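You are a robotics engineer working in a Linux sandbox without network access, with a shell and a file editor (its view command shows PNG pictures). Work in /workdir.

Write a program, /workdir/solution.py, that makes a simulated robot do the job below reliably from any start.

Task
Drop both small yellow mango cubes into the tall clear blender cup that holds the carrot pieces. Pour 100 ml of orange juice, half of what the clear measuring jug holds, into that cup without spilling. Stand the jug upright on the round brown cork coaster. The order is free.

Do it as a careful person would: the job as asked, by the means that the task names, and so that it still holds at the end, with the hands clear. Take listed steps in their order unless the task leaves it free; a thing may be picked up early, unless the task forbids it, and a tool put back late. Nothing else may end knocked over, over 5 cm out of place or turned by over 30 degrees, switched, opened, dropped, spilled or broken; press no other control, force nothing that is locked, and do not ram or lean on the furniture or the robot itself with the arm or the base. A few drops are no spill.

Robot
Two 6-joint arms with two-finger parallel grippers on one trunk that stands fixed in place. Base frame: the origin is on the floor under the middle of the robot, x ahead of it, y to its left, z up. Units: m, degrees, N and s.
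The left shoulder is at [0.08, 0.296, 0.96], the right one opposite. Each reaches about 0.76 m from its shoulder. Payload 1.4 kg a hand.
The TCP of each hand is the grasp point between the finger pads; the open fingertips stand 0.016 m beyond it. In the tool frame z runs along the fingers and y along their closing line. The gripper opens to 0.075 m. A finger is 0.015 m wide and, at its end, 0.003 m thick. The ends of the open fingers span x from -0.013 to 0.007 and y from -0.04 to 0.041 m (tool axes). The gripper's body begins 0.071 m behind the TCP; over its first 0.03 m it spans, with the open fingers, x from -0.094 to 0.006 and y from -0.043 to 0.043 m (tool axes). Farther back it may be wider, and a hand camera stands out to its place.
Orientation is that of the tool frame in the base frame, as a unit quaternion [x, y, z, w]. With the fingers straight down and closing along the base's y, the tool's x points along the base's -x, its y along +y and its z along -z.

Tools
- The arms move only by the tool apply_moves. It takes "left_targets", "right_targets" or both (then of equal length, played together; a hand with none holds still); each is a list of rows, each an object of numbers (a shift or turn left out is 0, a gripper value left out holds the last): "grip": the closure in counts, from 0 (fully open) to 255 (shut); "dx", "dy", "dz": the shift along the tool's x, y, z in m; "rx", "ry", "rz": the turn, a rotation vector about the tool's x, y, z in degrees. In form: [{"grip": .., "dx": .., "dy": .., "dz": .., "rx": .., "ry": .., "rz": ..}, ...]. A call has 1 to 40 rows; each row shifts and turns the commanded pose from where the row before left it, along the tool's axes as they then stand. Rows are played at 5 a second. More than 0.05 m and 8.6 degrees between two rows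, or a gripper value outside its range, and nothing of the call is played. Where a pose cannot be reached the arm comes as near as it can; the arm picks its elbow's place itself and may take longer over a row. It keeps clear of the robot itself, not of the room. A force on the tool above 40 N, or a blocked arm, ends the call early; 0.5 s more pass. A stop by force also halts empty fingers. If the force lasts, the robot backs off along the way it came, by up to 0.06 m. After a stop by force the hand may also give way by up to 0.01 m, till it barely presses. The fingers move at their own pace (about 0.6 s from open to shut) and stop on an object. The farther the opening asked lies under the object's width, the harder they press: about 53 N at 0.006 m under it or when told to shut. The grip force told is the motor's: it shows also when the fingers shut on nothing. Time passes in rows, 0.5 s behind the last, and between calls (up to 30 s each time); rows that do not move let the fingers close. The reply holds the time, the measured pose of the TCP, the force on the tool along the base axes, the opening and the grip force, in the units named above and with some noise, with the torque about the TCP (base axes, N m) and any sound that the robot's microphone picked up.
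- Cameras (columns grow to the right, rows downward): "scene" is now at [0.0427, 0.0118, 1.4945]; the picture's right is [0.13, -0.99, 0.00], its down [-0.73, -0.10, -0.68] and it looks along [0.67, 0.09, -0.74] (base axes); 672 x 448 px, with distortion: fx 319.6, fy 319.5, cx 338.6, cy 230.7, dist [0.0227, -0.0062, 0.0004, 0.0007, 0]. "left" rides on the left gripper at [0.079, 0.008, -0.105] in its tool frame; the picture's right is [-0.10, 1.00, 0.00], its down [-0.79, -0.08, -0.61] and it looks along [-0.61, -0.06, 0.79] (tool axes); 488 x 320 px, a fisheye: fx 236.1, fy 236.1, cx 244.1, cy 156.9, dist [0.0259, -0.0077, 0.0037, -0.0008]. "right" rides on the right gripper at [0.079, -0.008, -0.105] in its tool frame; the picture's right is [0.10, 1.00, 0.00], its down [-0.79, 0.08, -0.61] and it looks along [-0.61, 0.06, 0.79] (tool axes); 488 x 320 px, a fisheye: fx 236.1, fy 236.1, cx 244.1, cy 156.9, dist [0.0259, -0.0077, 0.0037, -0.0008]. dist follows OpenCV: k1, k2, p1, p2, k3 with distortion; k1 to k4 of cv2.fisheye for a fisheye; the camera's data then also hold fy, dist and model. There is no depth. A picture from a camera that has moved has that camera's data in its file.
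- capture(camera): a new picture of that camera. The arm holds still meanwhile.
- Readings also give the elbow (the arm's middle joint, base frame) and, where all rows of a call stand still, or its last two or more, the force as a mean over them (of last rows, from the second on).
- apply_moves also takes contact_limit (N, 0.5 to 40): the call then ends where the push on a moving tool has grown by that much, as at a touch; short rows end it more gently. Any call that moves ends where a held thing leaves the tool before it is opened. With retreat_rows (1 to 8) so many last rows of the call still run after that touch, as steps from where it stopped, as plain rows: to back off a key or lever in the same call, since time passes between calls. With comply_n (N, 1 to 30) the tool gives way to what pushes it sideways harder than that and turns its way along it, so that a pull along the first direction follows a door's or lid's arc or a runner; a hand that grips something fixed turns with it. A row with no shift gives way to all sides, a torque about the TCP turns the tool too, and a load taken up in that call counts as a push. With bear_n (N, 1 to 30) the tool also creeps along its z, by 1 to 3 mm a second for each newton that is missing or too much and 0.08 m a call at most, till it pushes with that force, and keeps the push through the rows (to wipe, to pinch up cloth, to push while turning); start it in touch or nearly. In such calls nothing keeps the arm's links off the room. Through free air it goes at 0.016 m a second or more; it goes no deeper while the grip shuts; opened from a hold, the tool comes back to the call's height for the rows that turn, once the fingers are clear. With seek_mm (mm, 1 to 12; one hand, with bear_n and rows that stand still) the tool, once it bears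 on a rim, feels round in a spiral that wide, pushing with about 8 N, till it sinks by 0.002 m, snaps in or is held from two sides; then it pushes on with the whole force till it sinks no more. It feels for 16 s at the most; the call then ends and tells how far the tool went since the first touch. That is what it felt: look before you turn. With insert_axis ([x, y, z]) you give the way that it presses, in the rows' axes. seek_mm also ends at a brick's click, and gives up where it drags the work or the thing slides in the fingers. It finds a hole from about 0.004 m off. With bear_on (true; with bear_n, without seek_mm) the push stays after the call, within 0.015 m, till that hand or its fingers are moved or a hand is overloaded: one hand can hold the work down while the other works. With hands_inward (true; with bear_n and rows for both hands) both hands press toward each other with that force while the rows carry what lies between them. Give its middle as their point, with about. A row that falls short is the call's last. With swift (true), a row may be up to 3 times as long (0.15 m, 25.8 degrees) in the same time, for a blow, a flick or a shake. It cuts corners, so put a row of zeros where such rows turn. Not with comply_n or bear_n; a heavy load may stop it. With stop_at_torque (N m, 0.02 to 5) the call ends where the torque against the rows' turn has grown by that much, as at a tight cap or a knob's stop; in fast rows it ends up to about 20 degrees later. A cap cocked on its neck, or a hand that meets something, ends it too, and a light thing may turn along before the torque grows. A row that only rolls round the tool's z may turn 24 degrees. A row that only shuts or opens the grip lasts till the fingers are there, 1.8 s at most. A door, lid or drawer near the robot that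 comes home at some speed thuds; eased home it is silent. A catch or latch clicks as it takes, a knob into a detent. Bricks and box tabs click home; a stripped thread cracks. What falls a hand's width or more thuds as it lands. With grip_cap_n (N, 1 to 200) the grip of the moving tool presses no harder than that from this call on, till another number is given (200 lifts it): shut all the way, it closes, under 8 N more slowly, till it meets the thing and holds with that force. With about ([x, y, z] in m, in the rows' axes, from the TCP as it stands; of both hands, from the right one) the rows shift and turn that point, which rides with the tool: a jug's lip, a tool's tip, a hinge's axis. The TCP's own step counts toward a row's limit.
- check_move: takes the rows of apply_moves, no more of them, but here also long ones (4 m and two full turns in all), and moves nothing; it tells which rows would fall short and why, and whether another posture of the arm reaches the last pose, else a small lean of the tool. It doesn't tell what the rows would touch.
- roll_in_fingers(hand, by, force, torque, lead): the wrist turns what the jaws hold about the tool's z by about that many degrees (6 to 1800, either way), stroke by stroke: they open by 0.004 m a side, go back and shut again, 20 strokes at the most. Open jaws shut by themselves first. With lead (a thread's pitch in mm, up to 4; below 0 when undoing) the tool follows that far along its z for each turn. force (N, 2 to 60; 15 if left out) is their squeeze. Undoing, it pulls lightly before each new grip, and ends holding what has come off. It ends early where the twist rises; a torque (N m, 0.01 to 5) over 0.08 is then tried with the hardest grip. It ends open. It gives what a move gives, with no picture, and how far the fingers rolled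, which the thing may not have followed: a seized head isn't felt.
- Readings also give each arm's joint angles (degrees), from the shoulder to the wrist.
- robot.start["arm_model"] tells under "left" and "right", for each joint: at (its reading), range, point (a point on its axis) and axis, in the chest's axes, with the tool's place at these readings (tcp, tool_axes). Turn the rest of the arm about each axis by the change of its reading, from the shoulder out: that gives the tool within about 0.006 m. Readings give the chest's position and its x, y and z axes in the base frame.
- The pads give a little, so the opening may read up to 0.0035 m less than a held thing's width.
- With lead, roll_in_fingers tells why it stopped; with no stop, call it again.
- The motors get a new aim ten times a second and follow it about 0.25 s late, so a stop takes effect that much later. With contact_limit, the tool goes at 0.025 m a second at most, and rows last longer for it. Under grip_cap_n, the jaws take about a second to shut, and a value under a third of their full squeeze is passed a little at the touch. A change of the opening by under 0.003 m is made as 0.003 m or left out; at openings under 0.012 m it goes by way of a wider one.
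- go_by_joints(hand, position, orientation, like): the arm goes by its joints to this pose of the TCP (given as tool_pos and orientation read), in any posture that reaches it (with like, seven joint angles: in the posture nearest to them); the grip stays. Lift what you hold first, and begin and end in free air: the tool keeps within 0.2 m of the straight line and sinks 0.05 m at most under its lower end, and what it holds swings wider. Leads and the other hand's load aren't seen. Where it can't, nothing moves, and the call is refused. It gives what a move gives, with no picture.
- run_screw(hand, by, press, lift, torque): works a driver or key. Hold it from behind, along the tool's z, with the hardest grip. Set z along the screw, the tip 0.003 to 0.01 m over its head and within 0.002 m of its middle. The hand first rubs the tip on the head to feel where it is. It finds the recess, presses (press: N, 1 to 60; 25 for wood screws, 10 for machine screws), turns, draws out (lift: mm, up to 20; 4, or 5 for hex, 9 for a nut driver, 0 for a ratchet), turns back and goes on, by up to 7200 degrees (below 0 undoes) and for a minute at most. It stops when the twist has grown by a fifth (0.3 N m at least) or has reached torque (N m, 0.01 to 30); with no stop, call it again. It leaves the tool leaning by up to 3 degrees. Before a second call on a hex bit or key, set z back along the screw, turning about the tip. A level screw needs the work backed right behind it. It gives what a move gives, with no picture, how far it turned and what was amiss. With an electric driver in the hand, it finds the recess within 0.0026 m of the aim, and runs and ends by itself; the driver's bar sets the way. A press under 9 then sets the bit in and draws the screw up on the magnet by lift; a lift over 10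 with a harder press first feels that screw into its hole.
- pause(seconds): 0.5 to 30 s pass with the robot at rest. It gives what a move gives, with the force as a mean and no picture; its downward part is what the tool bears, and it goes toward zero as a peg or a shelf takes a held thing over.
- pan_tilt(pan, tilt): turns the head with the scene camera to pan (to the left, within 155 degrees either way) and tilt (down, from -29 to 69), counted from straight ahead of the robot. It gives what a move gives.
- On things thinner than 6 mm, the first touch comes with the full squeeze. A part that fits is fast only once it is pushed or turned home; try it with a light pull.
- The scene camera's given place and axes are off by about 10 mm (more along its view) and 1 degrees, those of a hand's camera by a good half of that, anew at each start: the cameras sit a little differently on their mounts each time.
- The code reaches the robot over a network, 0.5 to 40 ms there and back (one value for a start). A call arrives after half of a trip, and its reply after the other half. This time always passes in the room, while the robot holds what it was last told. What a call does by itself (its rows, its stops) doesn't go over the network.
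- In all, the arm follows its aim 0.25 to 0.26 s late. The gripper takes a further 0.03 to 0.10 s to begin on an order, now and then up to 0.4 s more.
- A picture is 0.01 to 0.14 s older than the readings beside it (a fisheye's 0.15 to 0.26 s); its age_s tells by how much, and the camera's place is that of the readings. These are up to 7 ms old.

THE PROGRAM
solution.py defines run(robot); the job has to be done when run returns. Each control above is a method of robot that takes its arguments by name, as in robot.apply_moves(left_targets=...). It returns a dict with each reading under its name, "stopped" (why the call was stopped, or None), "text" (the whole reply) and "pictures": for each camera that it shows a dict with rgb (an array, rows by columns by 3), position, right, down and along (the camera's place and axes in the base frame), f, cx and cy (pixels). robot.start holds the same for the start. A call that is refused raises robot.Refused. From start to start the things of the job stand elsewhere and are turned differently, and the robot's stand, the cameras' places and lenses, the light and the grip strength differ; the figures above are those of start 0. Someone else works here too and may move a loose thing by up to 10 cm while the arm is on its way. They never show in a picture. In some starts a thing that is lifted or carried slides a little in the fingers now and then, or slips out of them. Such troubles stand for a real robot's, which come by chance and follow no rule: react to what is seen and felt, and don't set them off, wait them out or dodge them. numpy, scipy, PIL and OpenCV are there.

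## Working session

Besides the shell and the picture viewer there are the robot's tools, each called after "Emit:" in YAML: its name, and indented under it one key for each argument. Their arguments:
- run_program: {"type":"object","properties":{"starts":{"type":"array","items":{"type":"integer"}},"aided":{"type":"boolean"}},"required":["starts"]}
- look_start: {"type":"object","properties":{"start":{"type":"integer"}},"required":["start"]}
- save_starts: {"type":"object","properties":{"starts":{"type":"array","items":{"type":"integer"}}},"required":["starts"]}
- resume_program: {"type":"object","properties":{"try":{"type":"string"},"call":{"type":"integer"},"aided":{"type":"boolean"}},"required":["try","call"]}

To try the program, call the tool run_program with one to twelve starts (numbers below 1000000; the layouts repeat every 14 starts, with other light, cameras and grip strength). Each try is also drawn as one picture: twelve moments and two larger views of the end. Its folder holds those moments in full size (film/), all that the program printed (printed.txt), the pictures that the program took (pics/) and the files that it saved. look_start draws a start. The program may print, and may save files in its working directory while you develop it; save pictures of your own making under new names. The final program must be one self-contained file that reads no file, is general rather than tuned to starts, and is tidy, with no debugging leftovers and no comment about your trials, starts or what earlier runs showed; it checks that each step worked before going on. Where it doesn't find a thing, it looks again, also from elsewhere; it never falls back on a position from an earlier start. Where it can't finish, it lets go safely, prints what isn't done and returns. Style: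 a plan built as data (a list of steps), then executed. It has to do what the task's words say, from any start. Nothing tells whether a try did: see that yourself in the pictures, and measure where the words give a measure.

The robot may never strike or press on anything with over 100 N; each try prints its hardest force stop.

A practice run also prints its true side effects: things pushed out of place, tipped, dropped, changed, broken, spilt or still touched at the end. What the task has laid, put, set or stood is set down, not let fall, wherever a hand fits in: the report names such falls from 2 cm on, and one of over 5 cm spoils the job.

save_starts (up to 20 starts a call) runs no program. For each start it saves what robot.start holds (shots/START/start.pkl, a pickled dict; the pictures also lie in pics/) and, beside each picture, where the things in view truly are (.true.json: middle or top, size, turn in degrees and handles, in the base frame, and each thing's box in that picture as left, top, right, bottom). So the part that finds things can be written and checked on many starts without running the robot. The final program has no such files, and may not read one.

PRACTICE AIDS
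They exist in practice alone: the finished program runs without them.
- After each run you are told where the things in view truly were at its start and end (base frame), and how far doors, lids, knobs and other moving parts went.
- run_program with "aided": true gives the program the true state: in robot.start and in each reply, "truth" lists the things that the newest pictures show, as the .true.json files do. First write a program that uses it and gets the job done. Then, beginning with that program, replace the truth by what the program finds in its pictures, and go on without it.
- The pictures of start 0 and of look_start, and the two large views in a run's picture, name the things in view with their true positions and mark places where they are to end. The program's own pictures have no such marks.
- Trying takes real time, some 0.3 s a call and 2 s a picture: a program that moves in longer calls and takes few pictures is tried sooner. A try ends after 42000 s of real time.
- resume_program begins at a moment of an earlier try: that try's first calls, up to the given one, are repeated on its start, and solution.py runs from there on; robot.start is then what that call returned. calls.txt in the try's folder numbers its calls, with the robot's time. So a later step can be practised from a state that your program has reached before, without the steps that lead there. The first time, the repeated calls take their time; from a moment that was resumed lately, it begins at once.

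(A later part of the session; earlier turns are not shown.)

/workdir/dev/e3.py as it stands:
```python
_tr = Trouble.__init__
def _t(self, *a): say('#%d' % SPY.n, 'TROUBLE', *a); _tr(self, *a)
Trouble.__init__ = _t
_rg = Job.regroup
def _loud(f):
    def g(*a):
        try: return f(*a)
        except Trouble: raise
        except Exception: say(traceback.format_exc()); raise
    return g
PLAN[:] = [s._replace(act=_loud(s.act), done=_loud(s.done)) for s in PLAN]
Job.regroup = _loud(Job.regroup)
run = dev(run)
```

```bash
cd /workdir/dev; wc -l parts/*.py hooks.py e3.py nocubes.py lab.py; cat parts/10_head.py parts/20_view.py
```

```text
  163 parts/10_head.py
  212 parts/20_view.py
  264 parts/30_find.py
  209 parts/40_arm.py
  609 parts/50_job.py
   33 parts/60_plan.py
   66 hooks.py
   13 e3.py
    1 nocubes.py
   29 lab.py
 1599 total
"""Drop the mango cubes into the blender cup, pour in 100 ml of juice, stand the jug on the coaster.

The head camera's picture of the speckled counter serves as a map. Each hand picture is matched to
it, which tells where that hand truly is. All places below are in the frame of that map.
"""
import heapq
import itertools
import re
from collections import namedtuple
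from contextlib import suppress

import cv2
import numpy as np
from numpy.linalg import inv, norm
from scipy import ndimage
from scipy.optimize import brentq, least_squares
from scipy.spatial.transform import Rotation

UP = np.array([0., 0., 1.])
TABLE = .9
BOARD = TABLE + .021
COASTER_R, COASTER_H = .05, .006
CUP_R, CUP_H = .044, .19
JUG_H, JUG_FLOOR = .145, .0037
LIP = np.array([-.068, 0, JUG_H])       # the jug's frame: origin under its middle, x toward the handle
CUBE = .022
POUR_ML = 100


class Trouble(Exception):
    """A step did not work out."""


# ---------------------------------------------------------------- geometry

def rot(v):
    return cv2.Rodrigues(np.asarray(v, float))[0]


def spin(axis, degrees):
    return rot(np.asarray(axis, float) * np.radians(degrees))


def toward(degrees):
    a = np.radians(degrees)
    return np.stack([np.cos(a), np.sin(a), 0 * a], -1)


def bearing(v):
    return np.degrees(np.arctan2(v[1], v[0]))


def wrap(degrees):
    return (degrees + 180) % 360 - 180


def at(p, z):
    return np.array([p[0], p[1], z])


def pose(R, p):
    T = np.eye(4)
    T[:3, :3], T[:3, 3] = R, p
    return T


def aim(heading, pitch):
    """Tool axes with the fingers toward a heading, pitched below level, closing horizontally."""
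    return spin(UP, heading) @ spin([0, 1, 0], pitch + 90)


def put(T, X):
    return np.asarray(X) @ T[:3, :3].T + T[:3, 3]


def shifted(T, d):
    return pose(T[:3, :3], T[:3, 3] + d)


def nudged(T, v):
    return pose(rot(v[3:]) @ T[:3, :3], T[:3, 3] + v[:3])


def gap(A, B):
    """The nudge that takes pose B to pose A."""
    return np.r_[A[:3, 3] - B[:3, 3], Rotation.from_matrix(A[:3, :3] @ B[:3, :3].T).as_rotvec()]


def line(A, B, step=.015, turn=5.):
    """Evenly spaced poses after A, up to B."""
    d = gap(B, A)
    n = int(max(norm(d[:3]) / step, np.degrees(norm(d[3:])) / turn)) + 1
    part = np.arange(1, n + 1)[:, None] / n * d
    out = np.tile(A, (n, 1, 1))
    out[:, :3, :3] = Rotation.from_rotvec(part[:, 3:]).as_matrix() @ A[:3, :3]
    out[:, :3, 3] += part[:, :3]
    return out


def ring(r, z, n=48):
    return r * toward(np.arange(n) * 360 / n) + z * UP


def jug_r(z):
    """The jug's inner radius at a height over its foot."""
    return .0474 + .074 * z


class Kinematics:
    """One arm in closed form. Angles: swing, shoulder, elbow, wrist pitch, wrist yaw, roll."""

    def __init__(self, start, side):
        model, chest = start['arm_model'][side], np.array(start['chest position'])
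        point, axis, now = np.array(model['point']) + chest, np.array(model['axis']), np.radians(model['at'])
        centre = point[5] + axis[5] * (axis[5] @ (point[6] - point[5]))
        self.base = at(point[0], point[1, 2])
        self.out = norm(point[1] - self.base)
        self.links = norm([point[3] - point[1], point[4] - point[3], centre - point[4]], axis=1)
        self.crook = np.arccos((point[4, 2] - point[3, 2]) / self.links[1]) - now[1] - now[3]
        self.wrist = np.array(model['tool_axes']) @ (centre - model['tcp'] - chest)
        limits = np.radians(model['range'])
        limits[0] = np.sort(limits[0] * axis[0, 2])
        limits[5] -= np.pi / 2
        self.low, self.high = limits[[0, 1, 3, 4, 5, 6]].T

    def solve(self, T, offset=np.zeros(6)):
        """Joint angles for tool poses, and the degrees left to the nearest limit if they read less by an offset."""
        R, (upper, fore, link) = T[..., :3, :3], self.links
        W = T[..., :3, 3] + R @ self.wrist - self.base
        swing = np.arctan2(W[..., 1], W[..., 0])
        c, s = np.cos(swing)[..., None], np.sin(swing)[..., None]
        ahead, left = c * R[..., 0, :] + s * R[..., 1, :], c * R[..., 1, :] - s * R[..., 0, :]
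        lean = np.arctan2(-R[..., 2, 2], ahead[..., 2]) + np.pi / 2
        r = np.hypot(W[..., 0], W[..., 1]) - self.out - link * np.sin(lean)
        z = W[..., 2] - link * np.cos(lean)
        bend = np.arccos(np.clip((r * r + z * z - upper ** 2 - fore ** 2) / (2 * upper * fore), -1, 1))
        shoulder = np.arctan2(r, z) - np.arctan2(fore * np.sin(bend), upper + fore * np.cos(bend))
        elbow = bend - self.crook
        q = np.stack([swing, shoulder, elbow, lean - shoulder - elbow, np.arcsin(np.clip(left[..., 2], -1, 1)),
                      np.arctan2(left[..., 0], left[..., 1])], -1)
        room = np.degrees(np.minimum(q - offset - self.low, self.high - q + offset).min(-1))
        return q, np.minimum(room, np.degrees(bend - max(offset[2], 0)) - 12)

    def tool(self, q):
        Z, lean = rot(UP * q[0]), np.array([q[1], q[1] + q[2] + self.crook, q[1] + q[2] + q[3]])
        W = self.base + Z @ [self.out + self.links @ np.sin(lean), 0, self.links @ np.cos(lean)]
        R = Z @ rot([0, lean[2], 0]) @ rot([-q[4], 0, 0]) @ rot(UP * q[5])
        return pose(R, W - R @ self.wrist)

    def forearm(self, q):
        """Points from the elbow to the wrist."""
        a, b = q[..., 1, None], q[..., 1, None] + q[..., 2, None] + self.crook
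        run = np.linspace(0, self.links[1], 4)
        r = self.out + self.links[0] * np.sin(a) + run * np.sin(b)
        z = self.links[0] * np.cos(a) + run * np.cos(b)
        return self.base + np.stack([r * np.cos(q[..., 0, None]), r * np.sin(q[..., 0, None]), z], -1)

    def jacobian(self, T):
        q = self.solve(T)[0]
        here = self.tool(q)
        return np.array([gap(self.tool(q + d), here) for d in 1e-4 * np.eye(6)]).T / 1e-4


# ---------------------------------------------------------------- pictures and the map

CELL = .002
GRID = np.stack(np.broadcast_arrays(np.arange(.24, 1.1, CELL)[:, None], np.arange(-.8, .9, CELL), TABLE), -1)


def blur(image, sigma):
    return cv2.GaussianBlur(image, (0, 0), sigma)


def sample(image, uv):
    uv = np.asarray(uv, np.float32)
    out = cv2.remap(image, uv.reshape(-1, uv.shape[-2], 2), None, cv2.INTER_LINEAR)
    return out.reshape(uv.shape[:-1] + image.shape[2:])


def hit(T, rays, z=TABLE):
    d = rays @ T[:3, :3].T
    return T[:3, 3] + d * ((z - T[2, 3]) / np.minimum(d[:, 2], -1e-3))[:, None]


class View:
    """A picture with its lens, the camera pose that was told, and the pose T that was found."""

    def __init__(self, picture):
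        self.rgb = np.asarray(picture['rgb'], np.float32)
        self.fisheye = picture.get('model') == 'fisheye'
        self.f = np.array([picture['f'], picture.get('fy', picture['f'])])
        self.c = np.array([picture['cx'], picture['cy']])
        self.dist = np.array(picture.get('dist', np.zeros(5)), float)
        axes = np.array([picture['right'], picture['down'], picture['along']]).T
        self.told = pose(Rotation.from_matrix(axes).as_matrix(), picture['position'])
        self.T = self.told.copy()
        self.ties = None
        soft = blur(self.rgb, 1.5)
        grey = np.ptp(soft, axis=2) / (soft.max(2) + 20) < .27
        dark = ndimage.binary_opening((soft.max(2) < 72) & grey, np.ones((9, 9)))
        self.hidden = ndimage.maximum_filter(dark, 7).astype(np.float32)        # by the robot's hands
        self.stone = ndimage.minimum_filter(grey & ~dark, 5).astype(np.float32)
        cast = self.rgb[self.stone > 0].sum(0) + 1
        self.rgb = self.rgb * (cast.mean() / cast)
        r, g, b = np.moveaxis(blur(self.rgb, .6), 2, 0)
        light = (r + g + b) / 3 + 20
        self.warm = (r - b) / light                 # high on juice, cork, wood and fruit
        self.tint = ((r + b) / 2 - g) / light       # purple and red are above 0, green and yellow below

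    def pixels(self, X, T=None):
        T, d = self.T if T is None else T, self.dist
        x, y, z = np.moveaxis((np.asarray(X) - T[:3, 3]) @ T[:3, :3], -1, 0)
        if self.fisheye:
            r = np.hypot(x, y) + 1e-9
            a = np.minimum(np.arctan2(r, z), 1.5)
            k = a * np.polyval([*d[::-1], 1], a * a) / r
            return np.stack([x * k, y * k], -1) * self.f + self.c
        z = np.maximum(z, .5 * np.hypot(x, y) + 1e-9)
        x, y = x / z, y / z
        b = x * x + y * y
        k = np.polyval([d[4], d[1], d[0], 1], b) + 2 * (d[2] * y + d[3] * x)
        return np.stack([x * k + d[3] * b, y * k + d[2] * b], -1) * self.f + self.c

    def rays(self, uv):
        K = np.array([[self.f[0], 0, self.c[0]], [0, self.f[1], self.c[1]], [0, 0, 1]])
        flat = (cv2.fisheye if self.fisheye else cv2).undistortPoints(
            np.asarray(uv, float).reshape(-1, 1, 2), K, self.dist).reshape(-1, 2)
        d = np.c_[flat, np.ones(len(flat))]
        return d / norm(d, axis=1)[:, None]

    def plan(self, image, z=TABLE):
        """An image of this view as seen from above, for things at height z."""
        return sample(image, self.pixels(GRID + (z - TABLE) * UP))

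    def grain(self):
        """The counter's speckles as seen from above, and where they show."""
        uv, d = self.pixels(GRID), GRID - self.T[:3, 3]
        sharp = (d * d).sum(-1) < -.009 * d[..., 2] * self.f[0]
        seen = ((sample(self.stone, uv) > .9) & sharp).astype(np.float32)
        g = sample(self.rgb.mean(2), uv) * seen
        g = (blur(g, 1.1) / (blur(seen, 1.1) + 1e-4) - blur(g, 4) / (blur(seen, 4) + 1e-4)) * seen
        return g / np.sqrt(blur(g * g, 8) + 4), seen


def peak_offset(before, top, after):
    return .5 * (after - before) / np.maximum(2 * top - before - after, 1e-9)


def match_grain(ours, theirs, reach, least, half=12):
    """Pairs of counter points at which two plans show the same speckles."""
    size = 2 * half + 1
    cells = np.argwhere(cv2.blur(ours[1] * theirs[1], (size, size))[::6, ::6] > .8) * 6
    A, B, pairs = np.pad(ours[0], half), np.pad(theirs[0], reach + half), []
    for i, j in cells[::len(cells) // 500 + 1]:
        patch, area = A[i:i + size, j:j + size], B[i:i + size + 2 * reach, j:j + size + 2 * reach]
        score = cv2.matchTemplate(area, patch, cv2.TM_CCORR)
        _, top, _, (x, y) = cv2.minMaxLoc(score)
        if top > least * norm(patch) * norm(area[y:y + size, x:x + size]) and 0 < min(x, y) and max(x, y) < 2 * reach:
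            move = [y + peak_offset(*score[y - 1:y + 2, x]) - reach, x + peak_offset(*score[y, x - 1:x + 2]) - reach, 0]
            pairs.append([GRID[i, j], GRID[i, j] + CELL * np.array(move)])
    return np.array(pairs).reshape(-1, 2, 3)


class Map:
    """The counter as one picture shows it."""

    def __init__(self, view):
        self.view, self.grain = view, view.grain()

    def locate(self, view):
        """Correct a view's pose by its speckles; False, with the pose left as it was, if too few agree."""
        guess = view.T
        side = np.cross(UP, guess[:3, 2])
        for rise, nod in (0, 0), (0, .05), (0, -.05), (-.012, 0), (.012, 0), (0, .1), (0, -.1):
            view.T = nudged(guess, np.r_[rise * UP, nod * side / norm(side)])
            if all(self._refine(view, guess, reach) for reach in (20, 8, 3, 2)):
                return True
        view.T, view.ties = guess, None
        return False

    def _refine(self, view, guess, reach):
        pairs = match_grain(view.grain(), self.grain, reach, .45 if reach > 3 else .55)
        if len(pairs) >= 12 and reach > 3:
            pairs = pairs[cv2.findHomography(pairs[:, 0, :2], pairs[:, 1, :2], cv2.RANSAC, .003)[1].ravel() > 0]
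        if len(pairs) < 12:
            return False
        rays, spread = view.rays(view.pixels(pairs[:, 0])), np.repeat([.0075, .035], 3)

        def misfit(x):
            d = put(inv(nudged(guess, x)), pairs[:, 1])
            far = norm(d, axis=1)[:, None]
            return np.r_[((d - rays * far) / (.0004 + .001 * far)).ravel(), x / spread]

        fit = least_squares(misfit, gap(view.T, guess), loss='cauchy', f_scale=2, x_scale=spread)
        good = norm(fit.fun[:-6].reshape(-1, 3), axis=1) < 2.5
        view.T = nudged(guess, fit.x)
        view.ties = rays[good], self.view.rays(self.view.pixels(pairs[:, 1]))[good]
        return reach > 3 or good.sum() > max(40, .6 * len(good))

    def level(self, views):
        """Correct the map's own camera pose, so that all views agree on one flat counter."""
        views = [v for v in views if v.ties]
        noise = [.001 + .0004 / norm(hit(self.view.T, v.ties[1]) - v.T[:3, 3], axis=1)[:, None] for v in views]

        def misfit(x):
            eye, out = nudged(self.view.told, x[:6]), [x[:6] / np.repeat([.008, .012], 3)]
            for v, y, sigma in zip(views, x[6:].reshape(-1, 6), noise):
                d = put(inv(nudged(v.told, y)), hit(eye, v.ties[1]))
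                out += [((d / norm(d, axis=1)[:, None] - v.ties[0]) / sigma).ravel(), y / np.repeat([.008, .05], 3)]
            return np.concatenate(out)

        fit = least_squares(misfit, np.concatenate([gap(v.T, v.told) for v in [self.view] + views]))
        for v, y in zip([self.view] + views, fit.x.reshape(-1, 6)):
            v.T = nudged(v.told, y)
        self.grain = self.view.grain()


def find_mount(views, told, opening):
    """A hand camera's pose in the tool frame, from the outline of the open fingers."""
    points, outward = [], []
    for side in 1, -1:
        y = side * opening / 2
        points += [np.linspace([.0065, y + side * .0075, -.005], [.0065, y + side * .0225, -.047], 20),
                   np.linspace([-.001, y, .0095], [-.028, y, -.0185], 20)]
        outward += [[0, side, 0]] * 20 + [[0, -side, 0]] * 20
    points, outward, shift = np.concatenate(points), np.array(outward), np.zeros(3)
    light = np.mean([np.log(np.clip(v.rgb.max(2), 30, 130)) for v in views], 0)
    for step, n in (.002, 9), (.001, 3), (.0003, 4):
        grid = np.mgrid[-n:n + 1, -n:n + 1, -n:n + 1].reshape(3, -1).T * [step, step, 2 * step]
        tries, image = shift + grid @ told[:3, :3].T, blur(light, max(.6, step * 1000))
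        outside, inside = (sample(image, views[0].pixels(points + k * outward - tries[:, None], told))
                           for k in (max(step, .0006), -max(step, .0006)))
        shift = tries[(outside - inside).mean(1).argmax()]
    return shifted(told, shift)


def find_edges(view, image, uv, reach, least, n=80):
    """Where an image falls off near the outline of these pixels: the points and their outward normals."""
    hull = cv2.convexHull(uv.astype(np.float32))[:, 0].astype(float)
    side = np.roll(hull, -1, 0) - hull
    run = np.r_[0, np.cumsum(norm(side, axis=1))]
    along = (np.arange(n) + .5) * run[-1] / n
    i = np.searchsorted(run, along) - 1
    tangent = side[i] / norm(side[i], axis=1)[:, None]
    point, normal = hull[i] + tangent * (along - run[i])[:, None], tangent[:, ::-1] * [1, -1]
    out = np.arange(-reach - 1, reach + 1.01, .5)
    profile = np.mean([sample(image, (point + k * tangent)[:, None] + normal[:, None] * out[:, None])
                       for k in (-1, 0, 1)], 0)
    fall = -2 * ndimage.gaussian_filter1d(profile, 2, axis=1, order=1, mode='nearest')
    k = fall[:, 2:-2].argmax(1) + 2
    before, top, after = (fall[np.arange(n), k + j] for j in (-1, 0, 1))
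    edge = point + normal * (out[k] + .5 * peak_offset(before, top, after))[:, None]
    ok = (top > least) & (top >= before) & (top >= after)
    ok &= (edge > 3).all(1) & (edge < np.array(image.shape[::-1]) - 4).all(1)
    ok &= sample(view.hidden, edge) == 0
    return edge[ok], normal[ok]


def fit_outline(sights, shape, guess, spread, reaches=(8, 4, 2.5), least=.03):
    """Fit a convex shape to its outline in (view, image) pairs: its parameters, and the share of outline seen."""
    guess, spread = np.array(guess, float), np.array(spread, float)
    x = guess
    for reach in reaches:
        seen = [find_edges(view, image, view.pixels(shape(x)), reach, least) for view, image in sights]

        def misfit(y):
            X = shape(y)
            off = [(view.pixels(X) @ n.T).max(0) - (e * n).sum(1) for (view, _), (e, n) in zip(sights, seen)]
            return np.concatenate(off + [.3 * (y - guess) / spread])

        fit = least_squares(misfit, x, loss='cauchy', f_scale=reach / 5, x_scale=spread)
        x = fit.x
    return x, (np.abs(fit.fun[:-len(x)]) < 1).sum() / 80 / len(sights)
```

```bash
cd /workdir/dev; cat parts/30_find.py
```

```text
# ---------------------------------------------------------------- finding things

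CUP_SHAPE = [(.001, .026), (.025, .0327), (.06, .0388), (.165, .0408), (.1914, .04)]    # tinted part: height, radius
CUP_POINTS = np.concatenate([ring(r, z) for z, r in CUP_SHAPE])
SCALE = [(.037, -112, -78), (.0525, -112, -102), (.0673, -112, -78), (.081, -112, -102),
         (.095, -112, -78), (.108, -112, -102), (.121, -112, -68)]      # the jug's red marks: height, from, to
MARKS = np.concatenate([(jug_r(z) + .002) * toward(np.arange(a + .5, b, 1.5)) + z * UP for z, a, b in SCALE])
RIM = (jug_r(JUG_H) + .001) * toward(np.arange(-156, 157, 3.)) + JUG_H * UP
HELD = np.array([.001, .0015, .006, .09, .03, .03, .06])        # spreads for find_rim
STANDING = np.array([.007, .007, .001, .003, .003, .003, .08])
BLOCK = np.array([[side * x, y, z] for side in (1, -1)      # a mango piece: two sides slope up to a ridge along y
                  for x, y, z in ((9.8, 9.1, -8.7), (9.8, -9.1, -8.7), (3, 7, 6.3), (3, -7.3, 10))]) / 1000
ROUNDING = .0015                                            # how far its rounded edges stand out from those corners
IN_REACH = (GRID[..., 0] < .86) & (np.abs(GRID[..., 1]) < .7)


def summits(score, count, apart):
    """The highest separate peaks of a plan image, as counter points."""
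    score, found = score * IN_REACH, []
    while len(found) < count and score.max() > 0:
        found.append(GRID.reshape(-1, 3)[score.argmax()])
        score = score * (norm(GRID - found[-1], axis=-1) > apart)
    return found


def disc_mean(image, outer, inner=0.):
    n = int(outer / CELL)
    r = np.hypot(*np.mgrid[-n:n + 1, -n:n + 1]) * CELL
    kernel = ((r <= outer) & (r >= inner)).astype(np.float32)
    return cv2.filter2D(image.astype(np.float32), -1, kernel / kernel.sum())


def juice_ml(level, up=UP):
    """What the jug holds under a level; the level is measured along up, given in the jug's frame."""
    z = JUG_FLOOR + (np.arange(2000) + .5) / 2000 * (JUG_H - JUG_FLOOR)
    c = np.clip((level - z * up[2]) / (norm(up[:2]) + 1e-4) / jug_r(z), -1, 1)
    return 1e6 * (JUG_H - JUG_FLOOR) * np.mean(jug_r(z) ** 2 * (np.arccos(-c) + c * np.sqrt(1 - c * c)))


def juice_level(ml, up=UP):
    return brentq(lambda level: juice_ml(level, up) - ml, -.16, .16)


def juice_points(level, up=UP):
    """The wetted part of the wall, in the jug's frame."""
    foot, top = ring(jug_r(JUG_FLOOR), JUG_FLOOR, 120), ring(jug_r(JUG_H), JUG_H, 120)
    wet = (level - foot @ up) / ((top - foot) @ up)
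    keep = wet >= min(0, np.sort(wet)[-9])
    foot, rise = foot[keep], ((top - foot) * np.clip(wet, 0, 1)[:, None])[keep]
    return np.concatenate([foot + k * rise for k in (0, .25, .5, .75, 1)])


def standing_juice(x, foot=TABLE):
    return np.r_[ring(jug_r(JUG_FLOOR), JUG_FLOOR), ring(jug_r(x[2]), x[2])] + at(x, foot)


def juicy(view):
    """Warmth, with the glare of a lamp on the juice counted in."""
    glare = ndimage.binary_opening(view.rgb.min(2) > 215, np.ones((4, 4)))
    return np.maximum(view.warm, .65 * blur(glare.astype(np.float32), .8))


def fit_juice(views, guess, foot=TABLE, reaches=(8, 4, 2.5)):
    return fit_outline([(v, juicy(v)) for v in views], lambda x: standing_juice(x, foot), guess, [.02] * 3, reaches)


def fit_coaster(views, guess, reaches=(8, 4, 2.5)):
    disc = np.r_[ring(COASTER_R, TABLE + .001), ring(COASTER_R, TABLE + COASTER_H)]
    x, seen = fit_outline([(v, v.warm) for v in views], lambda y: disc * [y[2], y[2], 1] + at(y, 0), at(guess, 1),
                          [.02, .02, .003], reaches)
    return x[:2], seen


def find_discs(view):
    """The juice in the standing jug as (x, y, level), and the coaster's middle; None for what doesn't show."""
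    tan = view.plan(((juicy(view) > .25) & (np.abs(view.tint + .02) < .07)).astype(np.float32), TABLE + .012)
    grey = np.log(view.rgb.mean(2) + 20)
    rough = np.abs(blur(grey, .6) - blur(grey, 1.8))
    juice = coaster = None
    for p in summits(disc_mean(tan, .054) - disc_mean(tan, .08, .064) - .25, 6, .07):
        inside, around = (view.pixels(np.r_[ring(r, .01), ring(r + .015, .01)] + p) for r in (.015, .085))
        roughness = np.median(sample(rough, inside)) / (np.median(sample(rough, around)) + 1e-4)
        if np.percentile(sample(view.warm, inside), 60) - roughness > .37:
            x, seen = fit_juice([view], at(p, .025))
            if juice is None and seen > .55 and .006 < x[2] < .07:
                juice = x
        else:
            x, seen = fit_coaster([view], p)
            if coaster is None and seen > .5 and np.median(sample(view.tint, inside)) < 0:
                coaster = x
    return juice, coaster


def mark_contrast(view, points, up):
    """How well a red stroke, narrow along up, shows at these points: from -1 to 1."""
    tint = blur(view.tint, .5)
    on, over, under = (sample(tint, view.pixels(points + k * up)) for k in (0, .0055, -.0055))
    calm = np.exp(-((over - under) / .05) ** 2) * (1 - sample(view.hidden, view.pixels(points)))
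    return np.tanh((on - (over + under) / 2) / .04) * calm


def find_handle(views, place, foot=TABLE):
    """The way the jug's handle points, read off its scale, and by how much that beats any other way."""
    yaws = np.arange(0, 360, 1.)
    points = np.array([MARKS @ spin(UP, yaw).T for yaw in yaws])
    outward = points * [1, 1, 0] / norm(points[..., :2], axis=-1, keepdims=True)
    points, score = points + at(place, foot), 0
    for view in views:
        ray = points - view.T[:3, 3]
        facing = np.abs((ray * outward).sum(-1)) / norm(ray[..., :2], axis=-1)
        score = score + (mark_contrast(view, points, UP) * np.minimum(1.5 * facing, 1)).mean(1)
    score = ndimage.gaussian_filter1d(score, 1.5, mode='wrap')
    best = yaws[score.argmax()]
    return wrap(best), score.max() - score[np.abs(wrap(yaws - best)) > 45].max()


def find_rim(view, guess, grip, spread):
    """The jug's pose near a guess, from its rim and scale seen close up; and how well they show.

    The spread tells how far it may have shifted (out, along, up) and turned at the grip, and turned on its own axis.
    """
    light, up = np.log(view.rgb[..., 0] + 10), guess[:3, 2]
    out = grip - guess[:3, 3] - up * (up @ (grip - guess[:3, 3]))
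    axes = np.array([out / norm(out), np.cross(up, out) / norm(out), up])
    dice = np.random.default_rng(0)

    def poses(x):
        x = x * spread
        lean = Rotation.from_rotvec(x[:, 3:6] @ axes).as_matrix()
        R = lean @ guess[:3, :3] @ Rotation.from_rotvec(x[:, 6:] * UP).as_matrix()
        return R, grip + x[:, :3] @ axes + lean @ (guess[:3, 3] - grip)

    def rate(x, soft):
        R, origin = poses(x)
        rim, marks = (points @ R.transpose(0, 2, 1) + origin[:, None] for points in (RIM, MARKS))
        over, under = (view.pixels(rim + k * R[:, None, :, 2]) for k in (.0007 * soft, -.0007 * soft))
        step = sum(np.tanh((sample(image, over) - sample(image, under)) / size)
                   for image, size in ((blur(light, .7 * soft), .06), (blur(view.tint, .7 * soft), .008)))
        step = step * (1 - sample(view.hidden, over)) * (1 - sample(view.hidden, under))
        return step.mean(1) + mark_contrast(view, marks, R[:, None, :, 2]).mean(1)

    crowd = np.r_[dice.normal(size=(1500, 7)), .25 * dice.normal(size=(300, 7))]
    for soft in np.maximum(np.geomspace(5, .7, 32), 1.2):
        best = crowd[np.argsort(.006 * (crowd ** 2).sum(1) - rate(crowd, soft))[:30]]
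        a, b, c = best[dice.integers(30, size=(3, 220))]
        crowd = np.r_[best, a + .5 * (b - c) + .01 * dice.normal(size=a.shape)]
    (R,), (origin,) = poses(best[:1])
    return pose(R, origin), rate(best[:1], 1.2)[0]


def measure_tipped_juice(view, jug, ml):
    """From the outline of the juice in a tipped jug: the ml, how far the jug is off, and the share seen."""
    up = jug[2, :3]
    across = np.cross(UP, up) / norm(up[:2])

    def plane(x):
        return x[0], rot(x[1] * across) @ up

    def shape(x):
        return put(shifted(jug, x[2:]) @ pose(rot(-x[1] * across), np.zeros(3)), juice_points(*plane(x)))

    x, seen = fit_outline([(view, view.warm)], shape, [juice_level(ml, up), 0, 0, 0, 0],
                          [.01, .002, .0006, .0006, .0006], (14, 7, 3, 2.5))
    return juice_ml(*plane(x)), x[2:], seen


def fit_cup(views, guess, reaches=(8, 4, 2.5)):
    sights = [(v, np.clip(blur(v.tint, .7), 0, .06)) for v in views]
    x, seen = fit_outline(sights, lambda y: CUP_POINTS * [y[2], y[2], 1] + at(y, TABLE), at(guess, 1),
                          [.02, .02, .02], reaches, .004)
    return x[:2], seen


def find_cup(view):
    """The middle of the purple-tinted cup with carrot in its foot, or None."""
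    purple = ((view.tint > .018) & (view.hidden == 0)).astype(np.float32)
    glass = purple * (view.warm < .2)
    carrot = ((view.tint > .05) & (view.warm > .4)).astype(np.float32)
    score = disc_mean(view.plan(carrot, TABLE + .04), .024) * disc_mean(view.plan(purple, TABLE + .01), .024)
    score *= disc_mean(view.plan(glass, TABLE + .15), .04)
    score *= 1 - disc_mean(view.plan(purple, TABLE + .01), .06, .04)
    fits = [fit_cup([view], p) for p in summits(score - .05, 3, .08)]
    return next((x for x, seen in fits if seen > .4), None)


def yellow_blobs(view):
    """Patches of mango colour: the direction to each one's middle, and the angle that it spans."""
    r, g, b = np.moveaxis(view.rgb, 2, 0)
    yellow = ndimage.binary_opening((view.tint < -.07) & (view.warm > .5), np.ones((2, 2)))
    blobs = []
    for outline in cv2.findContours(yellow.astype(np.uint8), cv2.RETR_EXTERNAL, cv2.CHAIN_APPROX_SIMPLE)[0]:
        patch = cv2.fillConvexPoly(np.zeros(yellow.shape, np.uint8), cv2.convexHull(outline), 1) > 0
        own = patch & yellow
        if own.sum() >= max(12, .7 * patch.sum()) and np.median((g - b)[own] / np.maximum(r - b, 1)[own]) < .76:
            middle = np.argwhere(patch).mean(0)[::-1]
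            ray, right, down = view.rays([middle, middle + [1, 0], middle + [0, 1]])
            blobs.append((view.T[:3, :3] @ ray, np.sqrt(patch.sum() * norm(np.cross(right - ray, down - ray)))))
    return blobs


def find_cubes(view):
    """The middles of cube-sized patches, taken to lie as high as the board; the likeliest first."""
    eye, found = view.T[:3, 3], []
    for ray, angle in yellow_blobs(view):
        far = (BOARD + CUBE / 2 - eye[2]) / min(ray[2], -1e-3)
        if .6 < angle * far / CUBE < 1.6 and IN_REACH[cell(eye + far * ray)]:
            found.append((abs(angle * far - 1.1 * CUBE), eye + far * ray))
    return [p for _, p in sorted(found, key=lambda item: item[0])]


def sight_cube(view, guess, within):
    """The planes (normal, offset) through the camera that graze a cube-sized yellow patch near a guess, or None."""
    _, g, b = np.moveaxis(blur(view.rgb, .6), 2, 0)
    yellow = np.minimum((g - b) / (g + b + 20), .45) * (view.tint < .1)
    mask = ndimage.binary_opening((yellow > .29) & (view.tint < .05), np.ones((3, 3)))
    scale = view.f[0] / norm(guess - view.T[:3, 3])
    size, uv = CUBE * scale * CELL, np.moveaxis(np.indices(mask.shape)[::-1], 0, -1)
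    score = disc_mean(mask, .55 * size) - disc_mean(mask, 1.1 * size, .75 * size)
    score *= norm(uv - view.pixels(guess), axis=-1) < within * scale
    if score.max() < .5:
        return None
    middle = uv.reshape(-1, 2)[score.argmax()]
    patches = ndimage.label(mask & (norm(uv - middle, axis=-1) < .8 * CUBE * scale))[0]
    edge = find_edges(view, yellow, uv[patches == np.bincount(patches[patches > 0]).argmax()], 3, .015)[0]
    if len(edge) < 40:
        return None
    out = toward(np.arange(0, 360, 7.5))[:, :2]
    edge, along = edge[(edge @ out.T).argmax(0)], out[:, ::-1] * [-1, 1]
    normals = np.cross(view.rays(edge + along), view.rays(edge - along)) @ view.T[:3, :3].T
    normals /= norm(normals, axis=1)[:, None]
    return np.c_[normals, normals @ view.T[:3, 3]]


def fit_block(planes, eye, guess):
    """The pose of the piece that these planes graze and that lies on the ray from eye to guess; and the mean miss."""
    faces = [np.eye(3)] + [spin(axis, way * tilt) for axis, tilt in (([0, 1, 0], 112), ([1, 0, 0], 96)) for way in (1, -1)]
    stands = np.array([spin(UP, yaw) @ R for R in faces for yaw in range(0, 360, 5)])
    corners, ray = BLOCK @ stands.transpose(0, 2, 1), (guess - eye) / norm(guess - eye)
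    across, low = np.eye(3) - np.outer(ray, ray), corners[..., 2].min(1) - ROUNDING
    rows = np.r_[np.c_[planes[:, :3], np.ones(len(planes))], np.c_[across, np.zeros(3)], [[0, 0, 0, 1], [0, 0, 1, 0]]]
    offsets = np.c_[planes[:, 3] - (corners @ planes[:, :3].T).max(1), np.tile([*across @ eye, ROUNDING], (len(low), 1))]
    weight, rest = np.r_[np.ones(len(planes)), 2.5, 2.5, 2.5, 3, .1], BOARD
    for _ in range(3):
        wanted = np.c_[offsets, rest - low]
        fits = wanted * weight @ np.linalg.pinv(rows * weight[:, None]).T
        off = np.abs(wanted - fits @ rows.T)[:, :len(planes)]
        best = (np.minimum(off, .0015).mean(1) * np.where(stands[:, 2, 2] > .9, 1, 1.2)).argmin()
        foot = fits[best, 2] + low[best]
        rest = min((TABLE, BOARD), key=lambda z: abs(z - foot))
        weight[:len(planes)], weight[-1] = 1 / np.hypot(1, off[best] / .0015), 3 if abs(rest - foot) < .007 else .1
    middle = fits[best, :3]
    return pose(stands[best], middle), off[best].mean() + .1 * norm(across @ (middle - eye))


def with_eye(found, view):
    return None if found is None else (found, view.T[:3, 3])


def cell(X):
    """The plan's indices of points."""
    ij = np.round((X[..., :2] - GRID[0, 0, :2]) / CELL).astype(int)
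    return tuple(np.moveaxis(np.clip(ij, 0, np.array(GRID.shape[:2]) - 1), -1, 0))
```

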